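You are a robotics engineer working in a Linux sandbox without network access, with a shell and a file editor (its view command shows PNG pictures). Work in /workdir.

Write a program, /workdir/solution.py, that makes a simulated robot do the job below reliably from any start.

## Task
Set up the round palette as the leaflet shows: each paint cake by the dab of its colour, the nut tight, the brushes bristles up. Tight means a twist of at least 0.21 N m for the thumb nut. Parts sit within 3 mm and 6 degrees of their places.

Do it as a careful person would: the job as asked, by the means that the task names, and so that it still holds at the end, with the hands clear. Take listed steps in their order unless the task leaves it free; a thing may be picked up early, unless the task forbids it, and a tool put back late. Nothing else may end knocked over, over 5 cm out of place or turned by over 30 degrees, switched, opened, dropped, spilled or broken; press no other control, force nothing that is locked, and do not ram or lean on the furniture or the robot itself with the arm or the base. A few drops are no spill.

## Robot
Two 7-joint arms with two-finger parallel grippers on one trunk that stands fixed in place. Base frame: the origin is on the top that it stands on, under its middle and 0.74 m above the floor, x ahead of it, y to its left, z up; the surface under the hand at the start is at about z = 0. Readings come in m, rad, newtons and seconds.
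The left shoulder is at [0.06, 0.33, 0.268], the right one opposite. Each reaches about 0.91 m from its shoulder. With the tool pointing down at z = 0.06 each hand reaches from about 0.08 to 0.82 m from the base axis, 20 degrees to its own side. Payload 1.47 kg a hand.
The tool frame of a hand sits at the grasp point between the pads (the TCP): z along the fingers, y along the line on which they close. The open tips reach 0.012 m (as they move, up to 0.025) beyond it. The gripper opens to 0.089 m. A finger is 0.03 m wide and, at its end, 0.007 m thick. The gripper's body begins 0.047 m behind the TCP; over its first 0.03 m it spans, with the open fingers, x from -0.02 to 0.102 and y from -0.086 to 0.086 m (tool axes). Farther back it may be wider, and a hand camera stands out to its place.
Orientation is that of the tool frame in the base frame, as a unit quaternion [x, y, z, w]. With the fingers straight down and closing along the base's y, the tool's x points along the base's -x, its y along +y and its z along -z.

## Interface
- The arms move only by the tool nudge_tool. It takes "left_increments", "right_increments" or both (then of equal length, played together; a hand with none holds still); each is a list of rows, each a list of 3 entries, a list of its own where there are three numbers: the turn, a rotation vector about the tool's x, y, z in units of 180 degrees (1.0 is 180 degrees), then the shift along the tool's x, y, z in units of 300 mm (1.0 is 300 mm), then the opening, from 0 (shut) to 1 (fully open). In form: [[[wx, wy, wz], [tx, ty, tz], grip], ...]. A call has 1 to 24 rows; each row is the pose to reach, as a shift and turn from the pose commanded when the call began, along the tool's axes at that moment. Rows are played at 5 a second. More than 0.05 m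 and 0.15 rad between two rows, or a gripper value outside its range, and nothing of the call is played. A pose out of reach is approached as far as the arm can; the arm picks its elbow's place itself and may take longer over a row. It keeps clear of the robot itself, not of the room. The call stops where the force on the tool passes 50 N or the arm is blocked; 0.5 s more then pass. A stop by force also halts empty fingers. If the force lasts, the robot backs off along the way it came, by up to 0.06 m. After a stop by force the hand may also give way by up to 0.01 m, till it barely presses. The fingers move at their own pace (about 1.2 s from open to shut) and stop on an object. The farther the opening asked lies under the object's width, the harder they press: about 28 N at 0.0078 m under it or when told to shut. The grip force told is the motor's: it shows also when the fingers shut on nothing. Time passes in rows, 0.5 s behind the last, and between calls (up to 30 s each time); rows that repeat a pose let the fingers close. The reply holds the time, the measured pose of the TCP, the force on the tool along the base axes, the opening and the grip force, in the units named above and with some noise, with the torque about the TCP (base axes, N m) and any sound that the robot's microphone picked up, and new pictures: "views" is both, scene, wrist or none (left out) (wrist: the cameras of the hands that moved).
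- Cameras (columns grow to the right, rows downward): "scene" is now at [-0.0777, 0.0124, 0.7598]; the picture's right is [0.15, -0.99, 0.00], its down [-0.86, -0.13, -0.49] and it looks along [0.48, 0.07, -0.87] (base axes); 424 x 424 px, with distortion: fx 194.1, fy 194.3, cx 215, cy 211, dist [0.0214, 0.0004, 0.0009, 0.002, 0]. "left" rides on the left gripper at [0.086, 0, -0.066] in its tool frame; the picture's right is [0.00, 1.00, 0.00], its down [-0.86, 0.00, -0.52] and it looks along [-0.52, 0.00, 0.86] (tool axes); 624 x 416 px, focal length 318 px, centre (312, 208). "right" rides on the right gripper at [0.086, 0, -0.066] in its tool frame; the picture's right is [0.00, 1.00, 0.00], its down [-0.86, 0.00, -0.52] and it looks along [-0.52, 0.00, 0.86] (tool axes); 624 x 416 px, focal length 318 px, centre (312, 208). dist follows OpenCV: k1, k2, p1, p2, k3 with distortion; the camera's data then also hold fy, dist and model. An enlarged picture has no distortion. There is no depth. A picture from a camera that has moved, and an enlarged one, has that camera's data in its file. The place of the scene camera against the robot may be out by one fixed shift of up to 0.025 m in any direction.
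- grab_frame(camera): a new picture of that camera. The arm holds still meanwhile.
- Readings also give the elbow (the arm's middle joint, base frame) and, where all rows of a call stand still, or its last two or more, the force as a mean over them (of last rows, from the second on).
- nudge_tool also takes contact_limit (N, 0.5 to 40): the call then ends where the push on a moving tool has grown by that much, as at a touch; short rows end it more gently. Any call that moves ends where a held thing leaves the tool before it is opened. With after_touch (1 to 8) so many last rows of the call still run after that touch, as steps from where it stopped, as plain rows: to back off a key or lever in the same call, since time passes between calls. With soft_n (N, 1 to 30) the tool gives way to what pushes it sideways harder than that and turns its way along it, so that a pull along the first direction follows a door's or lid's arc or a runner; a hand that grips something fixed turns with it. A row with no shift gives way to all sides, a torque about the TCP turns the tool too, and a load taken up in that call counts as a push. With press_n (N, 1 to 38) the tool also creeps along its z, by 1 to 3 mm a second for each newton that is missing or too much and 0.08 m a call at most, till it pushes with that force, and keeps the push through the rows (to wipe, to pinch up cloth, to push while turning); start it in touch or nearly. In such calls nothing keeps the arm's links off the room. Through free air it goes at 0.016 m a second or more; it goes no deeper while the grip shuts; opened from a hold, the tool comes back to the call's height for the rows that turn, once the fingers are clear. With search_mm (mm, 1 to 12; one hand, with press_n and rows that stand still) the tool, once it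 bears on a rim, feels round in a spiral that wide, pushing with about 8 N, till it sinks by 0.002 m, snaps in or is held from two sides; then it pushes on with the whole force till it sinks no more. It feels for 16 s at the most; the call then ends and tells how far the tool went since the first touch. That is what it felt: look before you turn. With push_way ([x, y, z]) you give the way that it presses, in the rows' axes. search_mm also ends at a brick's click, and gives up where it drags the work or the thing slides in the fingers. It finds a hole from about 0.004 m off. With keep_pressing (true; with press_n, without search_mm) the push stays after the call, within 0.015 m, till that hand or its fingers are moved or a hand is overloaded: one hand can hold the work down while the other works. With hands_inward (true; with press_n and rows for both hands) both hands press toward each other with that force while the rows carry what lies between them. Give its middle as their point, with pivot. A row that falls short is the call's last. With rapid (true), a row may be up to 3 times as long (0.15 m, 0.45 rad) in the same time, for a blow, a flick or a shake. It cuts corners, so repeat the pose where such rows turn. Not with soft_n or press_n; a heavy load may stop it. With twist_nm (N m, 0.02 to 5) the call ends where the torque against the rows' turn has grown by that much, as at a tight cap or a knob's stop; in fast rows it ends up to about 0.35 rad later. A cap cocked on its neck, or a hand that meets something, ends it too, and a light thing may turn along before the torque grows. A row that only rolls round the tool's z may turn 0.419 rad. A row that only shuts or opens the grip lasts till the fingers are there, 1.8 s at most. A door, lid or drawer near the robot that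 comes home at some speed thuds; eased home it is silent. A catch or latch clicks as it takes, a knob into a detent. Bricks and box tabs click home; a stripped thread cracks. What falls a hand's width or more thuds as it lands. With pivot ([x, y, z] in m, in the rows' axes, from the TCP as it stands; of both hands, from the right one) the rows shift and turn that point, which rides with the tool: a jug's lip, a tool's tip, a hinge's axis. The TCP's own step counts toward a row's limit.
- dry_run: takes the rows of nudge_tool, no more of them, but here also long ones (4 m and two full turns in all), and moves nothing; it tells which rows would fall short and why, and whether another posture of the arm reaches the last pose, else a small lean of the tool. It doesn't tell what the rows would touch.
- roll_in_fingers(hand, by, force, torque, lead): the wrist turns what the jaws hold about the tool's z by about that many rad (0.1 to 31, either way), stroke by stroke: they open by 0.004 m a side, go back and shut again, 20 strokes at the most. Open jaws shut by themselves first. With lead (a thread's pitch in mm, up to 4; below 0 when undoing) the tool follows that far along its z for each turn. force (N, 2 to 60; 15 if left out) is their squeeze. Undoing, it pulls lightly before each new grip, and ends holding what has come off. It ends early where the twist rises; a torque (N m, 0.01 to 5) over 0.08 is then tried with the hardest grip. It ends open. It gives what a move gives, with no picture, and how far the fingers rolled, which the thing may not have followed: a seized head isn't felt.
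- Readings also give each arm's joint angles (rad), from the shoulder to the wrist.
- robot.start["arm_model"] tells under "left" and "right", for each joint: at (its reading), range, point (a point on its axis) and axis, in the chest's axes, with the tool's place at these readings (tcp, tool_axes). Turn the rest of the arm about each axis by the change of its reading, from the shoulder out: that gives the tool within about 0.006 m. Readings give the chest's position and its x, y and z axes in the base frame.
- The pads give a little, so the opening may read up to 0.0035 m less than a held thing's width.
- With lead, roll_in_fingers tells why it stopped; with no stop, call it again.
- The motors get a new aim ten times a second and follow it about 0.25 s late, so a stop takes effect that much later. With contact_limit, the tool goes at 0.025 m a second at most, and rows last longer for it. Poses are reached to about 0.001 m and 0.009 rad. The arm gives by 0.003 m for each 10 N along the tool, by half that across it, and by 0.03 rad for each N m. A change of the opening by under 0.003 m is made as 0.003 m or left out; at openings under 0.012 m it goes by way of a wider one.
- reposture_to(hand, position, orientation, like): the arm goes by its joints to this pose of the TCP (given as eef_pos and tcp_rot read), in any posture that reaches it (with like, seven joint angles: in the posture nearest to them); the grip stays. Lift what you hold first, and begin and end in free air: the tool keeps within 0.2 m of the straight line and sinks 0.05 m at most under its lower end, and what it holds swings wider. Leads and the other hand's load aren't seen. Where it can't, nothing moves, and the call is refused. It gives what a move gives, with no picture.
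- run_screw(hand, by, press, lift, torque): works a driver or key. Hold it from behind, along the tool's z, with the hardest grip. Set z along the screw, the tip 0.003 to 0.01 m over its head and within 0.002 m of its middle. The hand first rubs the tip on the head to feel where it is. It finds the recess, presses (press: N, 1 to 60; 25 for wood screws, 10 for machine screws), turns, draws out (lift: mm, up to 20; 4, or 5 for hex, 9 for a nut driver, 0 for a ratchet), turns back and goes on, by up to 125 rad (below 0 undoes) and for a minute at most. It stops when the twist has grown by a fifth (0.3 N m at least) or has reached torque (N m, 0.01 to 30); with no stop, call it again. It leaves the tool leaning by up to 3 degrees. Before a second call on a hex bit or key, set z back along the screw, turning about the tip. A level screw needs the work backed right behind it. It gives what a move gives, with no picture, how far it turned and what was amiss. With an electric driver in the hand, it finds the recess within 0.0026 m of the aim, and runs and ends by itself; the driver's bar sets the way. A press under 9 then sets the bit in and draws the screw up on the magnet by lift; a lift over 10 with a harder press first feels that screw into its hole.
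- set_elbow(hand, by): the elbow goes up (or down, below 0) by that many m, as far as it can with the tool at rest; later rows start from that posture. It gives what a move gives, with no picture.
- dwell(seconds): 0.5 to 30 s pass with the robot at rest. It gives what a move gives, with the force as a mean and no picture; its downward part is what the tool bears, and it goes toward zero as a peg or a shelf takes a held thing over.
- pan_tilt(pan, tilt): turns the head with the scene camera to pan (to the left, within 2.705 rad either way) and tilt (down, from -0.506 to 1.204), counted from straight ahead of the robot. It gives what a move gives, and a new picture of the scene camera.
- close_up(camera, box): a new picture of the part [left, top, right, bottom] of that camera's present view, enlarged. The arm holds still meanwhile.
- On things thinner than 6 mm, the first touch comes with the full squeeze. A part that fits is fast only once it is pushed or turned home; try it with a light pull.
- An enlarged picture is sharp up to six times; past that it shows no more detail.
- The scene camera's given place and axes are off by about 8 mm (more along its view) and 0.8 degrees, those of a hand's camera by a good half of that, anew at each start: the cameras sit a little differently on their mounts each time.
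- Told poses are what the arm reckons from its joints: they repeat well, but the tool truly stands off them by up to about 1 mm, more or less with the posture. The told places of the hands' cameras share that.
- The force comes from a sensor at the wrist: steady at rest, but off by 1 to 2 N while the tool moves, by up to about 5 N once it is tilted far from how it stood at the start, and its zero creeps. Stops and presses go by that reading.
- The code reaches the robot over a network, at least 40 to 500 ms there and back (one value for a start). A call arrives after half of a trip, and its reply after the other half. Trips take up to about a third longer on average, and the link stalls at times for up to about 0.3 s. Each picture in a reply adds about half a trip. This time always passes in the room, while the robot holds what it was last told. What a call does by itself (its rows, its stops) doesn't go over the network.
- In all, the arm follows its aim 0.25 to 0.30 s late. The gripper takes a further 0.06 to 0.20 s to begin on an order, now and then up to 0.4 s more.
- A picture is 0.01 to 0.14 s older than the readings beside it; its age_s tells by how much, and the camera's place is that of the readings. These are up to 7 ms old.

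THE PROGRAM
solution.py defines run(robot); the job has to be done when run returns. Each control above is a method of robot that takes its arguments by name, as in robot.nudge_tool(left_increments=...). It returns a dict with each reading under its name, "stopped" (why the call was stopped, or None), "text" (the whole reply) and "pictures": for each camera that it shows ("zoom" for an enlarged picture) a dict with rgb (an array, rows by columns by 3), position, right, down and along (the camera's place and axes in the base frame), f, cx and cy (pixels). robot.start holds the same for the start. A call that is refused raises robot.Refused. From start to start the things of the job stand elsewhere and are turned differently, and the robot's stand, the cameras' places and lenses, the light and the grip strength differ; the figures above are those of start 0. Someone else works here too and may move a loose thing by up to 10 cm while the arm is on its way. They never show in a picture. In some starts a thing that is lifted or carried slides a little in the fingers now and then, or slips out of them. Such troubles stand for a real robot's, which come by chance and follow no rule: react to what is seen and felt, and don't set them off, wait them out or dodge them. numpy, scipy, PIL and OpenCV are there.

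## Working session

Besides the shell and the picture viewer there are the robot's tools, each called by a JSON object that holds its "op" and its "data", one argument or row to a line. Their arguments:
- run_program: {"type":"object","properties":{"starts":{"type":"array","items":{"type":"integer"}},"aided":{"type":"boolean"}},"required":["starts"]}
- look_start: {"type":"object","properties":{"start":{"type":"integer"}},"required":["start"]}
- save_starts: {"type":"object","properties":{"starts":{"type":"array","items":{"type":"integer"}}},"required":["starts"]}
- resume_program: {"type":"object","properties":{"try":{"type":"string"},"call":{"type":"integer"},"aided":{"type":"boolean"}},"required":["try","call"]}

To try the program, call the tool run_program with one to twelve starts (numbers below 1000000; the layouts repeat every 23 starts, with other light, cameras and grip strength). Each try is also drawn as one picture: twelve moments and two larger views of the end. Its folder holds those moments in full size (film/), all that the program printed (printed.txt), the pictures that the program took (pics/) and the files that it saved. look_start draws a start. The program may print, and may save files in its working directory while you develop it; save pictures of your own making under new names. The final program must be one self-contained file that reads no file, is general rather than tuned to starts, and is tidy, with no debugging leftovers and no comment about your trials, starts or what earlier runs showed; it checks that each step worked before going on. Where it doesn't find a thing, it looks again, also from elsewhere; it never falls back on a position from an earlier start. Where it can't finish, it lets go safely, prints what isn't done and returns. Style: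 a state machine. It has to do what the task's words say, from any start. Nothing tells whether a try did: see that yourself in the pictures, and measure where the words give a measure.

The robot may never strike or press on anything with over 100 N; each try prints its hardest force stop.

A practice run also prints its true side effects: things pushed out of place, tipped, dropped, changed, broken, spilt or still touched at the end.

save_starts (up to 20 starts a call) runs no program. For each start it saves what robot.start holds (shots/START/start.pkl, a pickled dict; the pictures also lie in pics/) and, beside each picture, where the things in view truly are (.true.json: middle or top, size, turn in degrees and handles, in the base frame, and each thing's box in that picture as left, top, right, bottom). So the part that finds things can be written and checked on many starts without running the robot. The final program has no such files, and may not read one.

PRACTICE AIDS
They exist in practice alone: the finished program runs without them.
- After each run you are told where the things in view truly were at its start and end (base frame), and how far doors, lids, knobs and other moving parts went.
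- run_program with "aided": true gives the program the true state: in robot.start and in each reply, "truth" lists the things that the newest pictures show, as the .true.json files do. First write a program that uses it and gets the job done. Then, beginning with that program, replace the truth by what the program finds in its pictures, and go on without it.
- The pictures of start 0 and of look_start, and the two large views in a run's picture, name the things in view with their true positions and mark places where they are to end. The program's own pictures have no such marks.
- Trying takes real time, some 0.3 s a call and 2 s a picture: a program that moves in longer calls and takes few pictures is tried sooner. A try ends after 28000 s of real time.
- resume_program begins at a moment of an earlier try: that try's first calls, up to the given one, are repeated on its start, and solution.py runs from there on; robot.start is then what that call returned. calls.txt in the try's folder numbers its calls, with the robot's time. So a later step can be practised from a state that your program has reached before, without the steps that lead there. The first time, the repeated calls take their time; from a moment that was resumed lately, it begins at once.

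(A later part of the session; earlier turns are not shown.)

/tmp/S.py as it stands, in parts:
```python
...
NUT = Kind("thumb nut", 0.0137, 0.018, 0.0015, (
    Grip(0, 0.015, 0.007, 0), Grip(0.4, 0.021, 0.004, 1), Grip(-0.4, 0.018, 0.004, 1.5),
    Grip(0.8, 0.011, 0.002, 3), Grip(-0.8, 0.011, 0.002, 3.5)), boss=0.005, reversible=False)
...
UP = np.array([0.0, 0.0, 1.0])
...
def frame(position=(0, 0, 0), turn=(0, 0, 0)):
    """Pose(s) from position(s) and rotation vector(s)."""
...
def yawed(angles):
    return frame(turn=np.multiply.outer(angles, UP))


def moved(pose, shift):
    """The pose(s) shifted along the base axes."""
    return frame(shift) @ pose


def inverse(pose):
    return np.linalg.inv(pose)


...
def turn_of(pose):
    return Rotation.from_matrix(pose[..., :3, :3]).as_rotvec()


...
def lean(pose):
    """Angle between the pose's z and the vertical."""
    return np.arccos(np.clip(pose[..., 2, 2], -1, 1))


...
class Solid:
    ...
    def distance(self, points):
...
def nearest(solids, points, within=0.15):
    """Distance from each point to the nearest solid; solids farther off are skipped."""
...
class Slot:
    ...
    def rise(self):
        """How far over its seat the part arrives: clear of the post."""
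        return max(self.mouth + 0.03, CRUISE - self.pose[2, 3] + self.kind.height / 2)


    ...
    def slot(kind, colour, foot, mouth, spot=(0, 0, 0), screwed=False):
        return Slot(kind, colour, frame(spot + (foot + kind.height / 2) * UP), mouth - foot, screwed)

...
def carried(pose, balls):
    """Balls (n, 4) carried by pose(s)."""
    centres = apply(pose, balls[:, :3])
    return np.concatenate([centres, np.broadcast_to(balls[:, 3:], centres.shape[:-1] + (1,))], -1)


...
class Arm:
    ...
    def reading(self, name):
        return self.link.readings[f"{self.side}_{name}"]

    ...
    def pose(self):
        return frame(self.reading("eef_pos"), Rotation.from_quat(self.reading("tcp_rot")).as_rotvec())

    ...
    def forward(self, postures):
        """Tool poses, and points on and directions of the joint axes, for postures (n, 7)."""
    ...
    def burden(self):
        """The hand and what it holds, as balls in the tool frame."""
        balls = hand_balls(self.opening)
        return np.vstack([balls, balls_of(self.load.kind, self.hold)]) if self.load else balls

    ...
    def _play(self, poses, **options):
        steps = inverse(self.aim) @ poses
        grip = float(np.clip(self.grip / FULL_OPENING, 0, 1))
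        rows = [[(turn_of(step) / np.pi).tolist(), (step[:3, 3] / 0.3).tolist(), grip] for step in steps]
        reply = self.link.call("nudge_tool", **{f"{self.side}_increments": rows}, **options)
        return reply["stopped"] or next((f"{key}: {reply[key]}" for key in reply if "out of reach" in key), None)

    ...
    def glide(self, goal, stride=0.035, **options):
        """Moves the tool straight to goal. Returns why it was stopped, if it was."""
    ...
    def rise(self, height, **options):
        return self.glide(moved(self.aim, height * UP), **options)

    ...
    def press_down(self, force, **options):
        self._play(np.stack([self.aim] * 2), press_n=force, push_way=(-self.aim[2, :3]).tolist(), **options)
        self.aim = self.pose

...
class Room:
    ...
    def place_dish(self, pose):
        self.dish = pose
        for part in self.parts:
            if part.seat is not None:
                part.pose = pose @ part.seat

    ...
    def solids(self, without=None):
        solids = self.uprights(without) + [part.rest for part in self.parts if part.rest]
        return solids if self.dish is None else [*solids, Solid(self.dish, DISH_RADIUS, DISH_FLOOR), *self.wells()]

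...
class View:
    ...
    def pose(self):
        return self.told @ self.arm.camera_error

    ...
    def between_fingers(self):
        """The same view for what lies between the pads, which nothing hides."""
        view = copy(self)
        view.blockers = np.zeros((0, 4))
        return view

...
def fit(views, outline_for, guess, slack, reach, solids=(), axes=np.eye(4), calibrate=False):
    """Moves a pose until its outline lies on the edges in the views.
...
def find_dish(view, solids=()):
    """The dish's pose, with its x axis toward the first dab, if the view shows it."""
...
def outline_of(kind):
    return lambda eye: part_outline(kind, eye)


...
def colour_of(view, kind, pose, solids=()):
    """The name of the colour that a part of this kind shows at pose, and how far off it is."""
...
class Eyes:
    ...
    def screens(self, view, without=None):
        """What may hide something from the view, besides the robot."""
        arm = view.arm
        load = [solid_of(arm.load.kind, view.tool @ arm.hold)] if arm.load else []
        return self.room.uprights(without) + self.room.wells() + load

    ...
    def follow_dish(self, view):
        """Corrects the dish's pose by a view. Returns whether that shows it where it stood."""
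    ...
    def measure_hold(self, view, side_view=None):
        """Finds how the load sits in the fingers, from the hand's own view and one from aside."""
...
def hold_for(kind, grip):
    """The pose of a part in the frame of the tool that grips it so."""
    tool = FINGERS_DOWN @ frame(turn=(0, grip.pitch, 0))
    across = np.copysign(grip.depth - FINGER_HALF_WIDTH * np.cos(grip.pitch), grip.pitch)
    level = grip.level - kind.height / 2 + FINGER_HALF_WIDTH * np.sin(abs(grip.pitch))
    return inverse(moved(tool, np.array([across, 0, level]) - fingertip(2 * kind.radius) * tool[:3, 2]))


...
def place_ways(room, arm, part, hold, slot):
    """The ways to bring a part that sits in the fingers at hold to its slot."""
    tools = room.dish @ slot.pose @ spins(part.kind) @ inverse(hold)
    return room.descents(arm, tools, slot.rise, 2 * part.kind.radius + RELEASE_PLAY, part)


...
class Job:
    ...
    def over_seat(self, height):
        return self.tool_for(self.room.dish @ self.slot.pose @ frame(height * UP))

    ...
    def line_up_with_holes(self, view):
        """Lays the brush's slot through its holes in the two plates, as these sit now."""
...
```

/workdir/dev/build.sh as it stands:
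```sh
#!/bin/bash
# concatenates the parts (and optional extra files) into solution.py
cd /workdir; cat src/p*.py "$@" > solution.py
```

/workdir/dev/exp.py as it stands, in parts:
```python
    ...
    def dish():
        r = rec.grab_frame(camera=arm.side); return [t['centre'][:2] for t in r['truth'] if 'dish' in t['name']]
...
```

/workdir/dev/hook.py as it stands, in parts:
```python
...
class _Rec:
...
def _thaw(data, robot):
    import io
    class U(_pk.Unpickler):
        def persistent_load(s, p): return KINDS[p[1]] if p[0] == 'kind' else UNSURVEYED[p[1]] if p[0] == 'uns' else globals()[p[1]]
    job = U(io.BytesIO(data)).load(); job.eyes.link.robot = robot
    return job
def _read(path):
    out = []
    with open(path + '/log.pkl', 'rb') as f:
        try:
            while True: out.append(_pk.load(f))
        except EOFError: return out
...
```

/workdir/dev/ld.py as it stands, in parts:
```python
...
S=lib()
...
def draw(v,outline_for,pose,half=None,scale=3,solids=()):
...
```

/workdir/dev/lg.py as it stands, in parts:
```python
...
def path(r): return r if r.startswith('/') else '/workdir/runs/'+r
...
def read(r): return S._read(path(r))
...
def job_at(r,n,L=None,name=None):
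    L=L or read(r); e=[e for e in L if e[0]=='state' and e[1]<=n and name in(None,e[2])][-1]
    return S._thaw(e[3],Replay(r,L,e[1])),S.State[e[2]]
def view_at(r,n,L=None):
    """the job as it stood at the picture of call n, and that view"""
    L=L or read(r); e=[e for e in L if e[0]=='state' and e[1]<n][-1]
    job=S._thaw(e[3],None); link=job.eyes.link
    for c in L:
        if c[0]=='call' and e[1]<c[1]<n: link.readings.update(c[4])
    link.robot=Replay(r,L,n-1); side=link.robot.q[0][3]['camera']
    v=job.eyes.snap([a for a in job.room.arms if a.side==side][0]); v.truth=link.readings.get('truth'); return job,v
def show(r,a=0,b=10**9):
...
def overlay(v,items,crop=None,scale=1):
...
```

View /workdir/runs/019_start3/film.png

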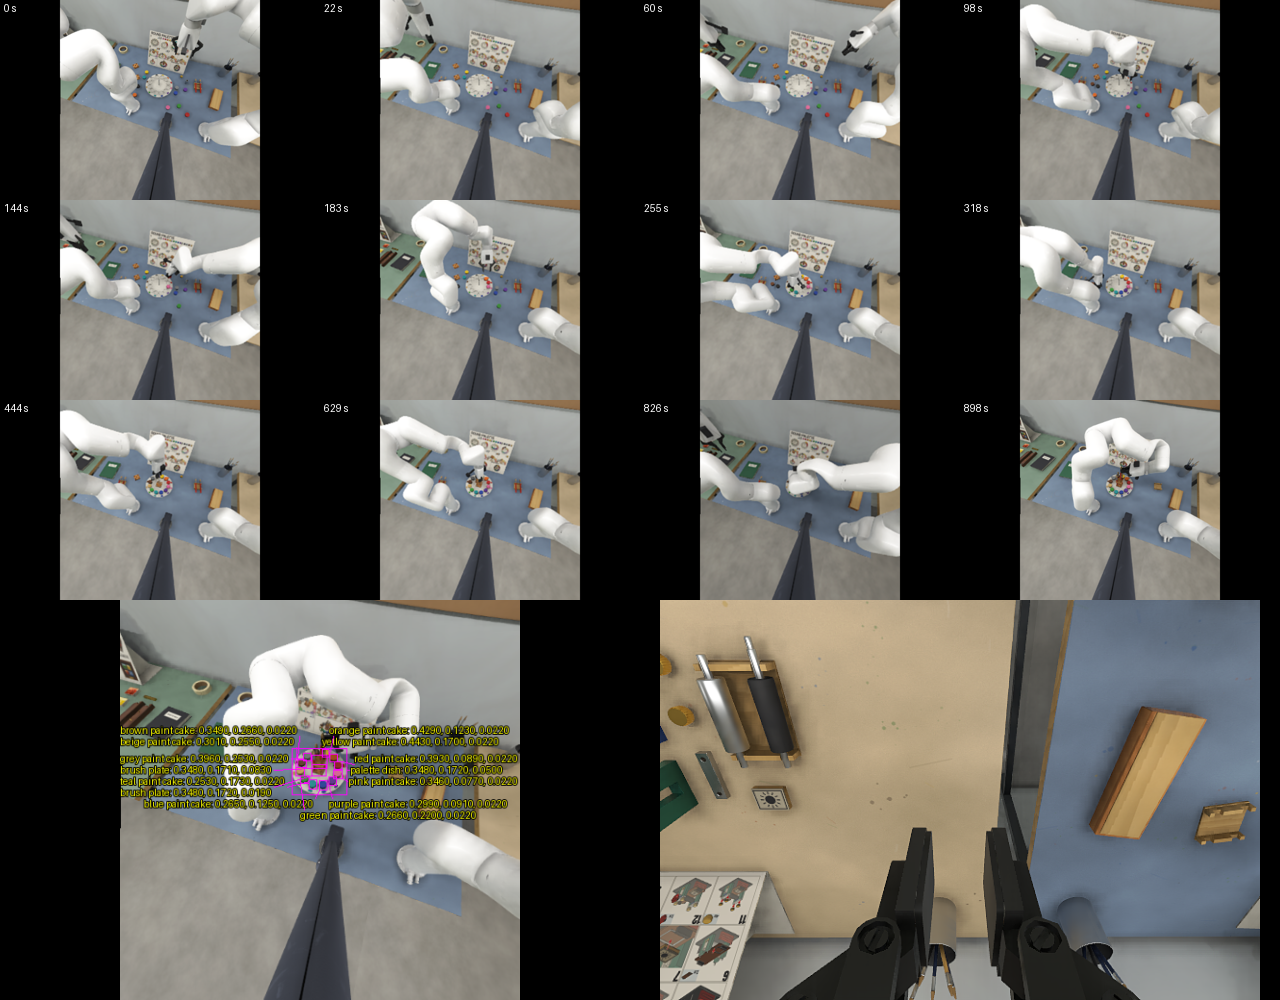

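```bash
cd /workdir; cat > /tmp/a.py <<'E'
import sys; sys.path[:0]=['/workdir/dev']
from lg import *
r='019_start3'; L=read(r)
job,v=view_at(r,464,L); arm=v.arm; E=job.eyes
print(job.room.dish[:3,3], job.slot.pose)
print(E.follow_dish(v), job.room.dish[:3,3])
p=S.find_dish(v); print(p)
if p is not None: job.room.place_dish(p); print(E.follow_dish(v), job.room.dish[:3,3])
print(arm.hold); E.measure_hold(v); print(arm.hold)
job.line_up_with_holes(v); print(job.slot.pose)
for w in S.place_ways(job.room,arm,job.part,arm.hold,job.slot)[:5]: print(w.cost,w.top[:3,3],w.posture)
cv2.imwrite('pics/m.png',overlay(v,[(S.dish_outline,job.room.dish,E.screens(v))],None,2)[...,::-1])
E
python3 /tmp/a.py
```

```text
[0.3459 0.1749 0.    ] [[ 1.      0.      0.     -0.0187]
 [ 0.      1.      0.     -0.0187]
 [ 0.      0.      1.      0.093 ]
 [ 0.      0.      0.      1.    ]]
True [0.3457 0.1749 0.    ]
None
[[ 0.3624 -0.     -0.932   0.0375]
 [ 0.     -1.      0.     -0.    ]
 [-0.932  -0.     -0.3624  0.0389]
 [ 0.      0.      0.      1.    ]]
[[ 0.3588  0.0017 -0.9334  0.0366]
 [ 0.0005 -1.     -0.0016  0.0004]
 [-0.9334  0.0002 -0.3588  0.0397]
 [ 0.      0.      0.      1.    ]]
[[ 0.9999  0.      0.0103 -0.0178]
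 [ 0.      1.     -0.005  -0.019 ]
 [-0.0103  0.005   0.9999  0.093 ]
 [ 0.      0.      0.      1.    ]]
0.04136103146957969 [0.3339 0.1319 0.2492] [ 0.8944  0.4098  0.0777  1.7161 -0.4736  2.1552 -0.4034]
0.04308948440577228 [0.3339 0.1319 0.2492] [ 0.8847  0.4102  0.0892  1.7157 -0.4754  2.1569 -0.4002]
0.05391501444320251 [0.3339 0.1319 0.2492] [ 0.8382  0.4128  0.1442  1.7137 -0.4838  2.1652 -0.3851]
0.06355457167382811 [0.3339 0.1319 0.2492] [ 0.8071  0.4151  0.1812  1.7124 -0.4894  2.1709 -0.3748]
0.07659383180858138 [0.3256 0.1316 0.2493] [ 1.018   0.2475  0.1015  1.9585 -0.6351  2.0006 -0.5221]
```

```bash
cd /workdir; cat > /tmp/a.py <<'E'
import sys; sys.path[:0]=['/workdir/dev']
from lg import *
r='019_start3'; L=read(r)
job,v=view_at(r,464,L); arm=v.arm; E=job.eyes
e=[e for e in L if e[0]=='call' and e[1]==465][0]; q1=np.array(e[3]['like']); qs=np.array(e[4]['left_joint angles']); q0=arm.joints
b=arm.burden()
for q in (q0+(q1-q0)*0.6,q0+(q1-q0)*0.7,qs):
    t=arm.forward(q[None])[0][0]; B=S.carried(t,b)
    g=S.nearest(job.room.solids(),B[:,:3])-B[:,3]; i=g.argmin(); print(g[i],b[i],B[i])
    print([ (round(float(s.distance(B[i,:3])-B[i,3]),3),s.pose[:3,3],s.half_width) for s in job.room.solids() if s.distance(B[i,:3])-B[i,3]<0.03])
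# how do completed swings compare with timing
for r in ['019_start3']:
    prev=None
    for e in read(r):
        if e[0]=='call':
            if e[2]=='reposture_to' and prev and e[1]>430:
                h=e[3]['hand']; dq=np.array(e[4][h+'_joint angles'])-prev[h+'_joint angles']
                print(e[1],round(e[4]['time_s']-prev['time_s'],1),np.abs(dq).max().round(2), (np.array(e[4][h+'_joint angles'])-e[3]['like']).round(2))
            prev={**(prev or {}),**e[4]}
E
python3 /tmp/a.py
```

```text
0.022000683737308648 [ 0.094  0.    -0.08   0.021] [0.3583 0.1974 0.2169 0.021 ]
[(0.022, array([0.3654, 0.1933, 0.093 ]), 0.0056), (0.029, array([0.3278, 0.1911, 0.093 ]), 0.0056)]
0.01579793302986242 [ 0.094  0.    -0.08   0.021] [0.3448 0.1616 0.2076 0.021 ]
[(0.025, array([0.3654, 0.1933, 0.093 ]), 0.0056), (0.016, array([0.3659, 0.1572, 0.093 ]), 0.0056), (0.023, array([0.3278, 0.1911, 0.093 ]), 0.0056)]
-0.00374404915127563 [ 0.094  0.    -0.08   0.021] [0.3566 0.1864 0.1904 0.021 ]
[(-0.004, array([0.3654, 0.1933, 0.093 ]), 0.0056), (0.008, array([0.3659, 0.1572, 0.093 ]), 0.0056), (0.007, array([0.3278, 0.1911, 0.093 ]), 0.0056)]
437 2.4 1.03 [-0.03  0.    0.03 -0.   -0.01  0.    0.01]
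438 2.1 0.4 [-0.03  0.    0.04 -0.   -0.01  0.01  0.  ]
440 2.3 0.9 [ 0.05  0.   -0.05 -0.    0.   -0.01 -0.  ]
441 3.1 0.93 [-0.02 -0.    0.01 -0.    0.01  0.01 -0.02]
443 1.8 0.62 [ 0.02  0.01 -0.02 -0.   -0.    0.01  0.01]
450 2.7 1.38 [ 0.05 -0.   -0.05  0.   -0.   -0.    0.  ]
451 2.6 1.48 [ 0.09  0.   -0.1  -0.    0.01  0.01 -0.  ]
453 1.5 0.23 [ 0.06  0.   -0.06 -0.   -0.    0.    0.  ]
454 2.0 0.96 [-0.03  0.    0.02  0.    0.01 -0.   -0.01]
456 2.7 1.67 [-0.05 -0.    0.05  0.    0.   -0.   -0.  ]
463 2.3 1.07 [-0.   -0.    0.01  0.    0.    0.    0.  ]
465 4.1 1.58 [-0.39 -0.19 -0.19  0.15  0.39 -0.22  0.35]
467 2.6 0.45 [ 0.01  0.   -0.   -0.   -0.    0.    0.  ]
468 2.4 0.65 [ 0.03 -0.   -0.03 -0.    0.01  0.   -0.01]
470 2.4 0.8 [-0.13 -0.    0.13 -0.    0.   -0.   -0.01]
471 1.4 0.51 [-0.02  0.    0.02 -0.   -0.    0.01  0.01]
473 2.0 0.49 [ 0.12  0.   -0.13 -0.   -0.    0.   -0.01]
474 2.1 1.15 [-0.01  0.    0.01 -0.   -0.    0.    0.  ]
476 2.5 0.8 [-0.14 -0.    0.14  0.    0.   -0.   -0.01]
477 1.3 0.5 [-0.01 -0.    0.01 -0.    0.    0.    0.  ]
479 1.9 0.11 [-0.  0.  0. -0. -0.  0. -0.]
480 1.4 0.43 [ 0.12  0.   -0.11 -0.   -0.    0.    0.01]
481 1.8 0.83 [ 0.02 -0.   -0.02  0.    0.    0.   -0.  ]
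483 2.6 0.8 [-0.12 -0.    0.12  0.    0.   -0.   -0.01]
484 1.4 0.51 [-0.02  0.    0.02 -0.   -0.    0.    0.  ]
```

```bash
cd /workdir; cat > /tmp/a.py <<'E'
import sys; sys.path[:0]=['/workdir/dev']
from lg import *
for n in (0,1,8):
    r=f'019_start{n}'; L=read(r)
    st=[e for e in L if e[0]=='state' and e[4]=='thumb nut']
    a=[e[1] for e in st if e[2]=='GRASP'][-1]; b=[e[1] for e in st if e[2]=='SEARCH'][0]
    print(r); show(r,a,b-1)
E
python3 /tmp/a.py | cut -c1-200
```

```text
019_start0
019_start1
332 nudge r 2r g41.4  [458.1, -161.3, 81.0] F [-0.2, 0.5, 0.0] w 0.0415 0.0 
-- GRASP thumb nut t=522
333 pic right
334 nudge r 2r g41.4 {'contact_limit': 5} [458.2, -160.8, 31.0] F [-0.3, 0.7, 0.2] w 0.0415 0.1 
335 nudge r 1r g17.4  [458.2, -160.8, 31.2] F [-0.2, 0.5, 0.0] w 0.0276 18.9 
336 nudge r 6r g17.4  [458.1, -161.3, 146.8] F [0.0, 0.2, -0.9] w 0.0276 17.9 
-- CARRY thumb nut t=529
337 repos r   [319.8, 85.2, 161.8] F [-0.2, 0.1, -0.5] w 0.0276 18.0 
-- ALIGN thumb nut t=532
338 pic right
339 nudge r 1r g17.4  [320.8, 86.8, 144.2] F [-0.2, 0.3, -0.2] w 0.0276 18.8 
340 pic right
-- INSERT thumb nut t=533
341 nudge r 1r g17.4 {'contact_limit': 8} [320.4, 86.5, 137.3] F [-0.2, 0.1, -0.9] w 0.0276 18.4 
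342 nudge r 2r g17.4 {'contact_limit': 8} [321.2, 87.1, 130.5] F [-0.1, 0.2, -0.9] w 0.0276 18.5 stopped in row 2 : the force on the tool changed by as much as was ask
-- RELEASE thumb nut t=536
343 nudge r 1r g36.4  [321.2, 87.5, 131.4] F [-0.3, 0.5, -0.4] w 0.0363 0.1 
344 nudge r 2r g36.4  [320.9, 86.7, 163.1] F [-0.3, 0.0, 0.5] w 0.0363 0.2 
-- VERIFY thumb nut t=538
345 pic right
346 repos r   [222.9, 85.2, 198.9] F [0.0, 0.3, 0.2] w 0.0363 0.0 
347 pic right
348 repos r   [350.3, -7.9, 198.9] F [-0.6, -0.1, -1.6] w 0.0363 0.0 
349 pic right
-- RECOVER thumb nut t=546
350 nudge r 1r g45.3  [350.2, -7.7, 198.8] F [-0.4, -0.2, -1.4] w 0.0456 0.1 
019_start8
346 nudge l 2r g41.4  [519.4, -88.5, 81.0] F [-0.3, -0.5, -0.4] w 0.0411 0.0 
-- GRASP thumb nut t=499
347 pic left
348 nudge l 2r g41.4 {'contact_limit': 5} [519.0, -88.5, 32.1] F [0.2, -0.4, 0.4] w 0.0411 0.2 
349 nudge l 1r g17.4  [519.6, -89.3, 32.2] F [0.7, -0.5, 0.6] w 0.0281 26.7 
350 nudge l 6r g17.4  [518.9, -88.4, 146.8] F [0.1, -0.5, -0.5] w 0.0281 26.2 
-- CARRY thumb nut t=505
351 repos l   [384.4, 79.7, 161.5] F [0.1, -0.5, -0.6] w 0.0281 26.1 
-- ALIGN thumb nut t=509
352 pic left
353 nudge l 1r g17.4  [386.4, 81.5, 146.4] F [0.2, -0.4, 0.1] w 0.0281 26.1 
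354 pic left
-- INSERT thumb nut t=510
355 nudge l 1r g17.4 {'contact_limit': 8} [386.6, 81.1, 140.5] F [0.2, -0.4, -0.3] w 0.0281 27.0 
356 nudge l 2r g17.4 {'contact_limit': 8} [387.4, 80.9, 132.5] F [-0.2, -0.4, 0.6] w 0.0281 27.2 stopped in row 2 : the force on the tool changed by as much as was ask
-- RELEASE thumb nut t=512
357 nudge l 1r g36.4  [387.1, 82.0, 132.4] F [0.1, -0.6, 0.6] w 0.0369 0.0 
358 nudge l 2r g36.4  [386.7, 81.7, 164.9] F [0.0, -0.4, 0.5] w 0.0369 0.0 
-- VERIFY thumb nut t=514
359 pic left
360 repos l   [415.3, -12.8, 199.3] F [-0.2, -0.5, 0.4] w 0.0369 0.0 
361 pic left
362 repos l   [286.7, 79.2, 198.8] F [0.2, -0.5, 0.5] w 0.0369 0.1 
363 pic left
-- RECOVER thumb nut t=521
364 nudge l 1r g45.9  [287.1, 79.3, 198.9] F [0.0, -0.4, 0.4] w 0.0455 0.0 
```

```bash
cd /workdir; cat > /tmp/a.py <<'E'
import sys; sys.path[:0]=['/workdir/dev']
from lg import *
ims=[]
for n,calls in ((1,(333,340,345,347,349)),(8,(347,354,359,361,363))):
    r=f'019_start{n}'; L=read(r)
    for c in calls:
        job,v=view_at(r,c,L); arm=v.arm
        if c==calls[0]: pose=job.part.pose; sol=()
        elif c==calls[1]: job.eyes.measure_hold(v); pose=v.tool@arm.hold; sol=(); print('hold',arm.hold[:3,3],S.lean(pose), (S.inverse(job.room.dish)@pose)[:3,3]); v=v.between_fingers()
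        else:
            job.eyes.follow_dish(v); seat=job.room.dish@job.slot.pose; sol=job.room.solids(job.part)
            f=S.fit([v],S.outline_of(S.NUT),seat,S.ON_A_LEVEL,0.003,sol); pose=f.pose; print(c,f.support,f.shown,(S.inverse(seat)@f.pose)[:3,3],S.colour_of(v,S.NUT,pose,sol))
        ims.append(cv2.resize(draw(v,S.outline_of(S.NUT),pose,None,4,sol),(300,300)))
cv2.imwrite('pics/m.png',np.vstack([np.hstack(ims[:5]),np.hstack(ims[5:])])[...,::-1])
E
python3 /tmp/a.py | cut -c1-200; python3 dev/lg.py 019_start0 325 372 | cut -c1-180
```

```text
hold [-0.0011  0.      0.0237] 0.009041482282020837 [0.0001 0.0009 0.1203]
345 0.32142857142857145 1.0 [ 0.001  -0.0023  0.    ] ('brass', np.float64(0.18676564193834067))
347 0.29310344827586204 1.0 [ 0.0039 -0.0002  0.    ] (None, inf)
349 0.24561403508771928 1.0 [ 0.0028 -0.005   0.    ] (None, inf)
hold [-0.0022  0.0001  0.0258] 0.010416195070323793 [-0.0005  0.0005  0.1208]
359 0.16071428571428573 1.0 [ 0.0009  0.     -0.    ] ('brass', np.float64(0.16153700323813683))
361 0.22413793103448276 1.0 [ 0.0032 -0.0048 -0.    ] (None, inf)
363 0.41379310344827586 1.0 [ 0.0007 -0.0005  0.    ] (None, inf)
325 pic left
326 nudge l 1r g45.0  [386.7, 25.5, 140.8] F [-0.3, -0.8, -0.6] w 0.0559 27.8 
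327 pic left
-- INSERT brush plate t=508
328 nudge l 1r g45.0 {'contact_limit': 8} [386.1, 24.3, 133.7] F [-0.2, -0.4, -0.6] w 0.0559 27.5 
329 nudge l 4r g45.0 {'contact_limit': 8} [386.4, 23.4, 104.5] F [-0.5, -2.6, 0.3] w 0.0559 27.8 stopped in row 4 : the force on the tool changed by as much as was ask
-- RELEASE brush plate t=513
330 nudge l 1r g64.0  [386.4, 24.3, 104.6] F [-0.1, -0.6, -0.5] w 0.0644 0.0 
331 nudge l 3r g64.0  [386.2, 24.4, 158.8] F [0.0, -0.8, -0.5] w 0.0644 0.0 
-- VERIFY brush plate t=515
332 pic left
-- CHOOSE brush plate t=515
-- APPROACH thumb nut t=515
333 repos l   [481.7, 200.2, 235.7] F [0.0, -0.9, 0.1] w 0.0644 0.0 
334 repos l   [228.3, 661.0, 370.1] F [-0.4, -0.1, -0.3] w 0.0644 0.0 
335 nudge r 1r g41.4  [230.4, -659.7, 370.0] F [-0.1, -0.1, -0.2] w 0.0414 0.1 
336 repos r   [487.8, -150.6, 146.2] F [-0.4, 0.0, 0.0] w 0.0414 0.1 
337 pic right
-- RECOVER thumb nut t=523
338 nudge r 1r g50.4  [487.8, -150.8, 146.3] F [0.0, -0.1, -0.4] w 0.0503 0.0 
339 nudge r 1r g50.4  [487.8, -150.9, 166.6] F [0.2, -0.3, -0.8] w 0.0503 0.1 
-- CHOOSE thumb nut t=526
-- SEARCH thumb nut t=526
340 repos r   [403.2, -151.2, 198.3] F [0.1, -0.6, 0.1] w 0.0503 0.0 
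341 pic right
-- APPROACH thumb nut t=527
342 nudge r 1r g41.4  [403.4, -151.1, 198.2] F [0.0, -0.5, 0.2] w 0.0414 0.1 
343 repos r   [487.6, -150.3, 146.4] F [0.1, -0.2, -0.2] w 0.0414 0.0 
344 pic right
345 nudge r 2r g41.4  [485.6, -150.1, 81.5] F [0.2, -0.2, -0.2] w 0.0414 0.1 
-- GRASP thumb nut t=533
346 pic right
-- RECOVER thumb nut t=533
347 nudge r 1r g50.4  [485.7, -150.3, 81.7] F [-0.2, -0.5, -0.2] w 0.0503 0.0 
348 nudge r 3r g50.4  [485.9, -150.2, 138.6] F [-0.2, 0.1, -0.3] w 0.0503 0.0 
-- CHOOSE thumb nut t=535
-- SEARCH thumb nut t=535
349 repos r   [400.9, -150.1, 198.4] F [0.0, -0.4, 0.2] w 0.0503 0.2 
350 pic right
-- APPROACH thumb nut t=537
351 nudge r 1r g41.4  [402.2, -149.8, 198.3] F [0.1, -0.6, 0.0] w 0.0414 0.1 
352 repos r   [487.7, -150.6, 146.3] F [0.1, -0.4, -0.3] w 0.0414 0.0 
353 pic right
354 nudge r 2r g41.4  [487.3, -151.4, 81.3] F [-0.6, -0.4, -0.5] w 0.0414 0.0 
-- GRASP thumb nut t=544
355 pic right
356 nudge r 2r g41.4 {'contact_limit': 5} [487.6, -151.1, 32.1] F [-0.1, -0.4, -0.4] w 0.0414 0.0 
357 nudge r 1r g17.4  [487.5, -151.1, 32.1] F [-0.3, -0.2, 0.0] w 0.0278 24.9 
358 nudge r 6r g17.4  [487.1, -151.4, 146.7] F [-0.1, -0.2, -1.1] w 0.0278 24.3 
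-- CARRY thumb nut t=550
359 repos r   [388.3, 35.2, 161.4] F [-0.1, -0.5, -1.2] w 0.0278 24.6 
-- ALIGN thumb nut t=554
360 pic right
361 nudge r 1r g17.4  [391.4, 33.8, 145.5] F [-0.2, -0.4, -1.0] w 0.0278 24.8 
362 pic right
-- INSERT thumb nut t=555
363 nudge r 1r g17.4 {'contact_limit': 8} [391.2, 33.6, 138.0] F [-0.2, -0.4, -1.0] w 0.0278 25.1 
364 nudge r 2r g17.4 {'contact_limit': 8} [391.5, 34.2, 131.5] F [-0.4, -0.7, -0.6] w 0.0278 24.9 stopped in row 2 : the force on the tool changed by as much as was ask
-- RELEASE thumb nut t=558
365 nudge r 1r g36.4  [391.1, 34.0, 131.6] F [0.1, -0.3, -0.4] w 0.0363 0.0 
366 nudge r 2r g36.4  [390.7, 34.0, 163.2] F [-0.1, -0.5, -0.7] w 0.0363 0.0 
-- VERIFY thumb nut t=561
367 pic right
368 repos r   [358.0, -59.1, 199.2] F [0.3, -0.5, 0.0] w 0.0363 0.1 
369 pic right
370 repos r   [419.5, 126.8, 199.2] F [-0.5, 0.4, -0.4] w 0.0363 0.0 
371 pic right
-- RECOVER thumb nut t=568
372 nudge r 1r g45.3  [419.4, 126.7, 199.2] F [-0.5, 0.1, -0.3] w 0.0455 0.0 
```

View /workdir/pics/m.png

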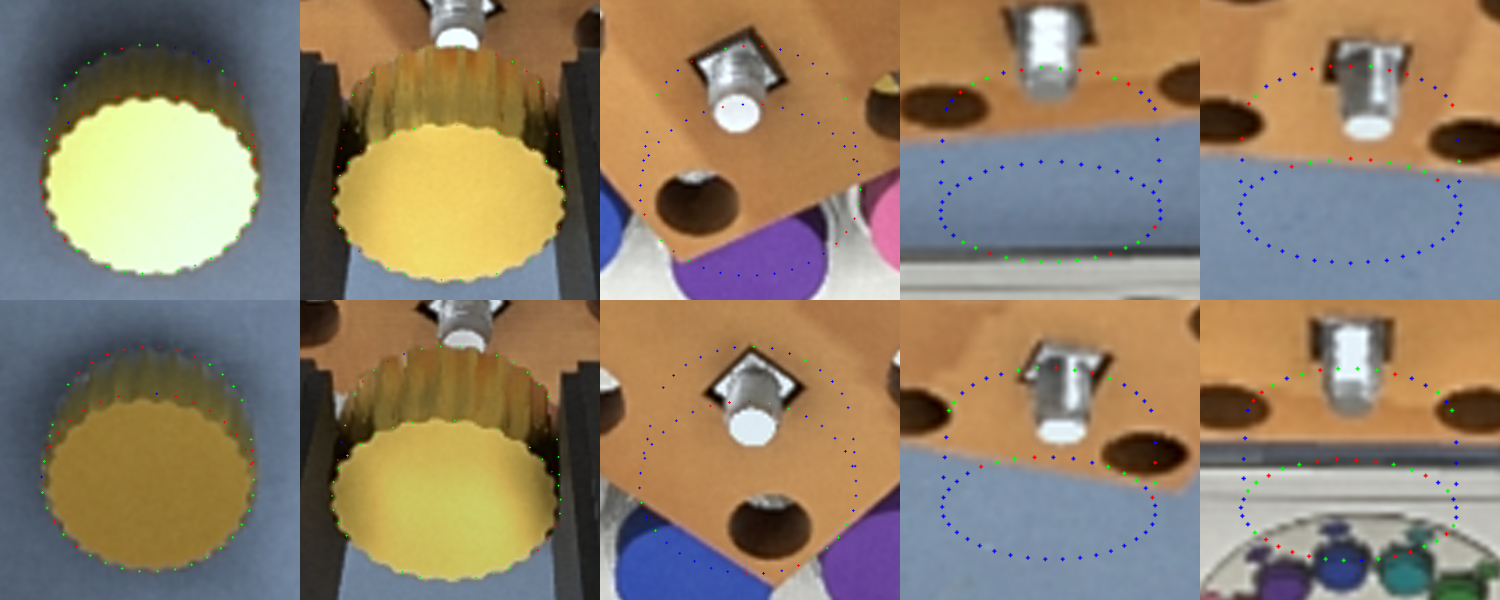

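```bash
cd /workdir; cat > /tmp/a.py <<'E'
import sys; sys.path[:0]=['/workdir/dev']
from lg import *
for r in [f'019_start{n}' for n in (0,1,8,2,3,7,9,10)]+['018_start4']:
    L=read(r)
    for e in L:
        if e[0]=='state' and e[4]=='thumb nut' and e[2] in('RELEASE',):
            job,_=job_at(r,e[1],L,e[2]); arm=job.arm
            T=[t for c in L if c[0]=='call' and c[1]<=e[1] for t in c[4].get('truth') or [] if 'dish' in t['name']][-1]
            nut=arm.pose@arm.hold
            c=[c for c in L if c[0]=='call' and c[1]==e[1]][0]
            print(r,e[1],'scr' if job.slot.screwed else 'put',arm.side,'grip',job.grip.pitch,'tool',(arm.pose[:3,3]*1000).round(1),'hold',(arm.hold[:3,3]*1000).round(1),'nut-dish',((nut[:3,3]-job.room.dish[:3,3])*1000).round(1),'dish err',((job.room.dish[:2,3]-T['centre'][:2])*1000).round(1),'lean',np.degrees(S.lean(nut)).round(1),arm.reading('wrist_force'),[k for k in c[4] if 'sound' in k])
    for c in L:
        if c[0]=='call' and c[2]=='roll_in_fingers': print('    ',c[1],c[4][c[3]['hand']+'_eef_pos'],c[4]['stopped'],{k:v for k,v in c[4].items() if 'roll' in k or 'turn' in k and 'allow' not in k})
E
python3 /tmp/a.py | cut -c1-260; grep -n "thud\|sound\|heard" runs/019_start1/calls.txt | head
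```

```text
019_start0 364 put right grip 0 tool [391.5  34.2 131.5] hold [-1.9  0.5 24.1] nut-dish [  0.6   0.  107.5] dish err [0.3 1. ] lean 0.3 [-0.4, -0.7, -0.6] []
019_start1 342 put right grip 0 tool [321.2  87.1 130.5] hold [-1.2  0.  23.7] nut-dish [  0.4   0.3 106.8] dish err [0.2 1.3] lean 0.2 [-0.1, 0.2, -0.9] []
019_start8 356 put left grip 0 tool [387.4  80.9 132.5] hold [-2.2  0.1 25.9] nut-dish [  0.7  -0.6 106.7] dish err [-1.6  1. ] lean 0.1 [-0.2, -0.4, 0.6] []
019_start2 379 put right grip 0 tool [365.4  35.6 131.1] hold [-1.9 -0.1 23.6] nut-dish [  0.3   0.2 107.6] dish err [0.6 1.1] lean 0.0 [-0.7, -0.8, 0.2] []
019_start2 391 scr right grip 0 tool [363.3  31.8 122.1] hold [ 0.   0.  22.8] nut-dish [-0.3 -1.1 99.3] dish err [ 0.7 -0. ] lean 0.1 [0.0, -0.3, 0.4] []
     387 [0.3634, 0.0327, 0.1261] None {'fingers rolled': 18.675}
     389 [0.3632, 0.0325, 0.1231] None {'fingers rolled': 15.533}
     391 [0.3633, 0.0318, 0.1221] the twist at the wrist rose to the torque asked for {'fingers rolled': 3.595}
019_start3 331 put left grip 0 tool [343.9 174.7 130. ] hold [-0.8  0.4 24.3] nut-dish [  0.2   0.2 105.8] dish err [0.8 0.2] lean 0.3 [1.2, 2.4, -1.1] []
019_start3 343 scr left grip 0 tool [345.  175.4 122.1] hold [ 0.   0.  22.8] nut-dish [-1.   0.2 99.3] dish err [0.8 0.2] lean 0.6 [0.2, 0.6, 0.0] []
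     339 [0.3444, 0.1755, 0.1271] None {'fingers rolled': 16.232}
     341 [0.3449, 0.1749, 0.1231] None {'fingers rolled': 16.406}
     343 [0.345, 0.1754, 0.1221] the twist at the wrist rose to the torque asked for {'fingers rolled': 5.376}
019_start7 343 put left grip 0 tool [343.2  66.4 128.6] hold [-0.1 -0.4 24.1] nut-dish [ -0.6   0.6 104.6] dish err [-1.1  0.7] lean 0.1 [0.0, -1.1, 0.5] []
019_start7 355 scr left grip 0 tool [343.7  66.  122. ] hold [ 0.   0.  22.8] nut-dish [ 0.5 -0.5 99.2] dish err [-0.8  0.5] lean 0.2 [-0.2, -0.9, 0.0] []
     351 [0.3429, 0.066, 0.1262] None {'fingers rolled': 18.5}
     353 [0.3426, 0.0659, 0.1232] None {'fingers rolled': 15.533}
     355 [0.3437, 0.066, 0.122] the twist at the wrist rose to the torque asked for {'fingers rolled': 4.294}
019_start9 353 put left grip 0 tool [349.5 179.9 128.8] hold [-0.3 -0.1 23.1] nut-dish [  0.9  -0.6 105.7] dish err [0.2 0.2] lean 0.2 [1.3, 0.3, -0.1] []
019_start9 365 scr left grip 0 tool [349.9 179.8 121.9] hold [ 0.   0.  22.8] nut-dish [-0.1 -0.4 99.1] dish err [0.  0.2] lean 0.2 [0.0, 0.1, 0.2] []
     361 [0.3506, 0.1795, 0.1258] None {'fingers rolled': 20.001}
     363 [0.3493, 0.1799, 0.1221] None {'fingers rolled': 16.406}
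     365 [0.3499, 0.1798, 0.1219] the twist at the wrist rose to the torque asked for {'fingers rolled': 1.484}
019_start10 367 put right grip 0 tool [225.5 -10.8 131.9] hold [-1.  -0.4 25.2] nut-dish [  1.1   0.  106.8] dish err [-0.8  0.8] lean 0.2 [-0.1, -0.4, 0.7] []
019_start10 379 scr right grip 0 tool [223.9  -9.5 122.3] hold [ 0.   0.  22.8] nut-dish [ 1.2  0.4 99.5] dish err [-1.3 -0.1] lean 0.4 [0.1, 0.1, 0.4] []
     375 [0.2241, -0.0096, 0.1252] None {'fingers rolled': 18.85}
     377 [0.2238, -0.0093, 0.1224] None {'fingers rolled': 16.406}
     379 [0.2239, -0.0095, 0.1223] the twist at the wrist rose to the torque asked for {'fingers rolled': 2.461}
018_start4 332 put right grip 0 tool [ 299.8 -269.9  125.8] hold [ 0.7 -0.3 19.5] nut-dish [  0.   -0.  106.3] dish err [0.2 0.5] lean 0.2 [0.1, 0.1, 0.5] []
018_start4 342 scr right grip 0 tool [ 299.7 -269.3  117.1] hold [ 0.   0.  19.8] nut-dish [ 0.  -0.3 97.3] dish err [-0.1  0.7] lean 1.0 [-0.1, -0.1, -0.3] []
     340 [0.3004, -0.2702, 0.1226] None {'fingers rolled': 16.755}
     341 [0.2997, -0.2697, 0.119] None {'fingers rolled': 15.708}
     342 [0.2997, -0.2693, 0.1171] the twist at the wrist rose to the torque asked for {'fingers rolled': 5.585}
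```

```bash
cd /workdir; sed -n 338,344p runs/019_start1/calls.txt | cut -c1-150; cat > dev/exp.py <<'E'

def run(robot):
    rec = _Rec(robot)
    e = [e for e in _read('/workdir/runs/019_start1') if e[0] == 'state' and e[1] == 340][0]
    job = _thaw(e[3], rec); arm = job.arm; mm = lambda v: np.round(np.array(v) * 1000, 1).tolist()
    def dish():
        r = rec.grab_frame(camera=arm.side); return [t['centre'][:2] for t in r['truth'] if 'dish' in t['name']]
    def tell(tag, r):
        print('   ', tag, mm(arm.pose[:3, 3] - base[:3, 3]), 'F', arm.reading('wrist_force'), arm.reading('wrist_torque'), 't', rec.t, str(r)[:70])
    arm.hold = frame((0, 0, 0.0222)) @ frame(turn=turn_of(hold_for(NUT, NUT.grips[0])))
    base = job.over_seat(0)
    print(dish(), mm(base[:3, 3]), arm.joints)
    def pull():
        at = arm.aim
        tell('pull', arm.rise(0.004, stride=0.002, contact_limit=3))
        arm.glide(at, stride=0.002, contact_limit=5)
    for off in ((0.0, 0), (0.001, 0), (0, 0.0015), (-0.002, 0), (0, -0.003)):
        print(off)
        g = moved(base, (*off, 0))
        arm.glide(moved(g, 0.008 * UP))
        tell('glide', arm.glide(moved(g, -0.004 * UP), stride=0.01, contact_limit=8))
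        arm.press_down(6); tell('press', '')
        r = arm._play(np.stack([arm.aim] * 2), press_n=8, push_way=(-arm.aim[2, :3]).tolist(), search_mm=4); arm.aim = arm.pose
        tell('search', r); print(job.eyes.link.readings['text'][-260:].replace('\n', '|'))
        pull()
        arm.rise(0.01, contact_limit=4)
        print('   ', dish())
    arm.glide(moved(base, 0.008 * UP))
    tell('glide', arm.glide(moved(base, -0.004 * UP), stride=0.01, contact_limit=8))
    for k in range(5):
        goal = arm.aim @ yawed(0.4)
        tell('turn', arm.glide(goal, press_n=5)); arm.aim = arm.pose
        pull()
    print('   ', dish())
E
bash dev/build.sh dev/hook.py dev/exp.py
```

```text
338 532.2 s grab_frame
339 533.3 s nudge_tool
340 533.5 s grab_frame
341 534.7 s nudge_tool
342 536.1 s nudge_tool
343 537.3 s nudge_tool
344 538.4 s nudge_tool
```

{"op": "resume_program", "data": {
  "try": "019_start1",
  "call": 340,
  "aided": true
}}

```text
start 1: the program ran to its end; ended at 652 s after 59 calls; force stops 0; side effects: pa nut is still touched; picture: runs/020_start1/film.png
truly, at the start (base frame, m): palette dish middle [0.32, 0.084, 0.05], turned -82.0 degrees; yellow paint cake middle [0.396, 0.284, 0.01], turned -80.0 degrees; orange paint cake middle [0.109, 0.161, 0.01], turned -78.0 degrees; red paint cake middle [0.227, -0.204, 0.01], turned -59.0 degrees; pink paint cake middle [0.296, -0.209, 0.01], turned -108.0 degrees; purple paint cake middle [0.362, -0.218, 0.01], turned -45.0 degrees; blue paint cake middle [0.317, -0.139, 0.01], turned -65.0 degrees; teal paint cake middle [0.363, 0.363, 0.01], turned -104.0 degrees; green paint cake middle [0.083, -0.154, 0.01], turned 169.0 degrees; beige paint cake middle [0.164, 0.363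, 0.01], turned 57.0 degrees; brown paint cake middle [0.177, 0.288, 0.01], turned 70.0 degrees; grey paint cake middle [0.395, -0.133, 0.01], turned -57.0 degrees; black paint cake middle [0.306, 0.299, 0.01], turned -94.0 degrees; brush plate middle [0.519, 0.087, 0.007], turned 91.0 degrees; brush plate middle [0.485, 0.336, 0.007], turned -22.0 degrees; spacer sleeve middle [0.233, -0.143, 0.025], turned 143.0 degrees
truly, at the end (base frame, m): palette dish middle [0.316, 0.078, 0.05], turned -81.0 degrees; yellow paint cake middle [0.411, 0.093, 0.022], turned 168.0 degrees; orange paint cake middle [0.405, 0.043, 0.022], turned -105.0 degrees; red paint cake middle [0.376, 0.005, 0.022], turned 93.0 degrees; pink paint cake middle [0.331, -0.016, 0.022], turned 62.0 degrees; purple paint cake middle [0.282, -0.01, 0.022], turned -17.0 degrees; blue paint cake middle [0.242, 0.019, 0.022], turned -20.0 degrees; teal paint cake middle [0.222, 0.064, 0.022], turned 165.0 degrees; green paint cake middle [0.228, 0.113, 0.022], turned 160.0 degrees; beige paint cake middle [0.257, 0.153, 0.022], turned 65.0 degrees; brown paint cake middle [0.302, 0.172, 0.022], turned 100.0 degrees; grey paint cake middle [0.351, 0.167, 0.022], turned -51.0 degrees; black paint cake middle [0.391, 0.137, 0.022], turned 33.0 degrees; brush plate middle [0.316, 0.078, 0.019], turned -171.0 degrees; brush plate middle [0.317, 0.078, 0.083], turned -81.0 degrees; spacer sleeve middle [0.316, 0.079, 0.051], turned 34.0 degrees
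glide [-2.3, 0.0, -1.5] F [0.0, 0.6, 0.4] [-0.02, -0.05, 0.01] t 596.5 stopped in row 2 (right hand): the force on the tool changed by as muc
    press [-2.3, 0.1, -1.5] F [-1.6, -2.3, 6.2] [-0.09, 0.03, 0.0] t 597.7 
    search [-1.7, -3.6, -4.5] F [-0.2, 0.2, 0.4] [-0.06, -0.01, 0.03] t 605.5 stopped in row 2 (right hand): it sank and bears again, or is held fro
|chest position: [-0.0, 0.0001, 0.2679]|chest axes: [[1.0, 0.0, 0.0], [0.0, 1.0, 0.0], [0.0, 0.0, 1.0]]|head pan, tilt: [0.178, 1.126]|stopped in row 2 (right hand): it sank and bears again, or is held from two sides; the commanded pose is now the measured one
    pull [-1.8, -3.6, -4.5] F [0.1, 0.1, -0.2] [-0.04, 0.05, 0.02] t 606.8 stopped in row 3 (right hand): the force on the tool changed by as muc
    [[0.318, 0.081]]
(0, -0.003)
    glide [0.2, -2.7, -1.9] F [0.6, 0.2, 0.3] [-0.01, 0.08, 0.01] t 611.6 stopped in row 2 (right hand): the force on the tool changed by as muc
    press [0.2, -2.6, -1.9] F [-1.0, -2.5, 5.8] [-0.08, 0.15, 0.02] t 612.7 
    search [-3.3, -6.1, -5.3] F [0.8, 0.4, 0.2] [-0.1, 0.04, 0.03] t 625.0 stopped in row 2 (right hand): it sank and bears again, or is held fro
|chest position: [-0.0, 0.0001, 0.2679]|chest axes: [[1.0, 0.0, 0.0], [0.0, 1.0, 0.0], [0.0, 0.0, 1.0]]|head pan, tilt: [0.178, 1.126]|stopped in row 2 (right hand): it sank and bears again, or is held from two sides; the commanded pose is now the measured one
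    pull [-3.3, -6.1, -5.3] F [0.6, 0.5, -0.2] [-0.11, 0.06, 0.02] t 626.2 stopped in row 2 (right hand): the force on the tool changed by as muc
    [[0.316, 0.078]]
    glide [-0.1, -0.1, -2.9] F [-0.8, -0.2, 2.3] [-0.11, -0.03, 0.01] t 630.7 None
    turn [0.5, 0.0, -2.5] F [1.4, -0.2, 2.7] [-0.12, -0.01, 0.03] t 632.3 None
    pull [0.0, -0.1, -0.4] F [-0.1, -0.1, -0.4] [0.01, -0.02, 0.01] t 633.7 None
    turn [1.1, 0.2, -3.0] F [2.2, -0.3, 3.8] [-0.09, 0.0, 0.03] t 636.6 None
    pull [-0.3, -0.2, -1.5] F [0.2, 0.2, -0.5] [-0.04, 0.03, 0.01] t 637.9 None
    turn [1.2, 0.4, -2.7] F [1.2, -1.3, 5.3] [-0.11, -0.02, 0.03] t 641.3 None
    pull [-0.3, 0.3, -1.7] F [-0.1, 0.0, -0.4] [0.0, -0.01, 0.01] t 642.7 None
    turn [2.5, 0.8, -2.7] F [0.9, -0.8, 3.8] [-0.13, -0.03, 0.02] t 645.2 None
    pull [1.0, 0.3, -2.4] F [-0.1, 0.5, -0.2] [-0.08, -0.01, 0.01] t 646.5 None
    turn [4.2, 0.9, -2.9] F [0.9, -1.5, 4.8] [-0.13, -0.03, 0.03] t 649.0 None
    pull [2.8, 0.6, -2.2] F [-0.1, 0.3, -0.4] [-0.04, -0.02, 0.01] t 650.4 None
    [[0.316, 0.078]]
```

```bash
cd /workdir; grep -v "^|" runs/020_start1/printed.txt | cut -c1-170 | head -40
```

```text
[[0.32, 0.084]] [320.2, 85.3, 128.7] [ 0.984  0.192  0.03   2.049 -0.012  0.934 -0.173]
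(0.0, 0)
    glide [0.3, 0.5, 1.7] F [-0.2, 0.5, -0.2] [-0.08, -0.01, 0.02] t 536.2 stopped in row 2 (right hand): the force on the tool changed by as muc
    press [0.7, 1.0, 1.7] F [-2.2, -1.1, 6.5] [-0.15, 0.02, 0.01] t 537.3 
    search [0.1, -0.9, -2.2] F [1.8, 3.4, 6.5] [-0.07, -0.14, 0.03] t 554.2 None
ow a turn about the tool's z of: [3.316, -2.967]|the right tool went since the first touch: [-0.0006, -0.0021, -0.0042]|chest position: [-0.0, 0.0001, 0.2679]|chest axes:
    pull [0.1, -0.9, -2.2] F [-0.4, 0.2, 0.1] [-0.03, -0.07, 0.01] t 555.6 stopped in row 3 (right hand): the force on the tool changed by as muc
    [[0.32, 0.084]]
(0.001, 0)
    glide [1.4, 0.2, 0.4] F [-0.1, 0.8, 0.3] [-0.07, -0.05, 0.01] t 560.5 stopped in row 2 (right hand): the force on the tool changed by as muc
    press [1.4, 0.2, 0.4] F [-1.7, -2.1, 6.0] [-0.12, 0.01, 0.02] t 561.6 
    search [-1.3, -2.7, -3.0] F [-0.1, -0.4, 0.8] [0.0, -0.02, 0.03] t 572.9 stopped in row 2 (right hand): it sank and bears again, or is held fro
    pull [-1.3, -2.7, -3.0] F [0.1, -0.2, 0.1] [-0.01, 0.02, 0.03] t 574.1 stopped in row 3 (right hand): the force on the tool changed by as muc
    [[0.319, 0.082]]
(0, 0.0015)
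    glide [0.1, 1.8, -0.5] F [-1.2, -1.9, 5.6] [-0.1, 0.08, 0.01] t 578.5 None
    press [0.2, 1.9, -0.5] F [-1.3, -1.8, 5.3] [-0.07, 0.06, 0.01] t 579.6 
    search [-1.6, -3.1, -4.0] F [0.6, -0.3, 0.4] [-0.06, 0.08, 0.02] t 590.7 stopped in row 2 (right hand): it sank and bears again, or is held fro
    pull [-1.6, -3.1, -4.0] F [0.3, -0.1, -0.3] [-0.03, 0.07, 0.01] t 591.9 stopped in row 3 (right hand): the force on the tool changed by as muc
    [[0.318, 0.081]]
(-0.002, 0)
    glide [-2.3, 0.0, -1.5] F [0.0, 0.6, 0.4] [-0.02, -0.05, 0.01] t 596.5 stopped in row 2 (right hand): the force on the tool changed by as muc
    press [-2.3, 0.1, -1.5] F [-1.6, -2.3, 6.2] [-0.09, 0.03, 0.0] t 597.7 
    search [-1.7, -3.6, -4.5] F [-0.2, 0.2, 0.4] [-0.06, -0.01, 0.03] t 605.5 stopped in row 2 (right hand): it sank and bears again, or is held fro
    pull [-1.8, -3.6, -4.5] F [0.1, 0.1, -0.2] [-0.04, 0.05, 0.02] t 606.8 stopped in row 3 (right hand): the force on the tool changed by as muc
    [[0.318, 0.081]]
(0, -0.003)
    glide [0.2, -2.7, -1.9] F [0.6, 0.2, 0.3] [-0.01, 0.08, 0.01] t 611.6 stopped in row 2 (right hand): the force on the tool changed by as muc
    press [0.2, -2.6, -1.9] F [-1.0, -2.5, 5.8] [-0.08, 0.15, 0.02] t 612.7 
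    search [-3.3, -6.1, -5.3] F [0.8, 0.4, 0.2] [-0.1, 0.04, 0.03] t 625.0 stopped in row 2 (right hand): it sank and bears again, or is held fro
    pull [-3.3, -6.1, -5.3] F [0.6, 0.5, -0.2] [-0.11, 0.06, 0.02] t 626.2 stopped in row 2 (right hand): the force on the tool changed by as muc
    [[0.316, 0.078]]
    glide [-0.1, -0.1, -2.9] F [-0.8, -0.2, 2.3] [-0.11, -0.03, 0.01] t 630.7 None
    turn [0.5, 0.0, -2.5] F [1.4, -0.2, 2.7] [-0.12, -0.01, 0.03] t 632.3 None
    pull [0.0, -0.1, -0.4] F [-0.1, -0.1, -0.4] [0.01, -0.02, 0.01] t 633.7 None
    turn [1.1, 0.2, -3.0] F [2.2, -0.3, 3.8] [-0.09, 0.0, 0.03] t 636.6 None
    pull [-0.3, -0.2, -1.5] F [0.2, 0.2, -0.5] [-0.04, 0.03, 0.01] t 637.9 None
    turn [1.2, 0.4, -2.7] F [1.2, -1.3, 5.3] [-0.11, -0.02, 0.03] t 641.3 None
    pull [-0.3, 0.3, -1.7] F [-0.1, 0.0, -0.4] [0.0, -0.01, 0.01] t 642.7 None
    turn [2.5, 0.8, -2.7] F [0.9, -0.8, 3.8] [-0.13, -0.03, 0.02] t 645.2 None
```

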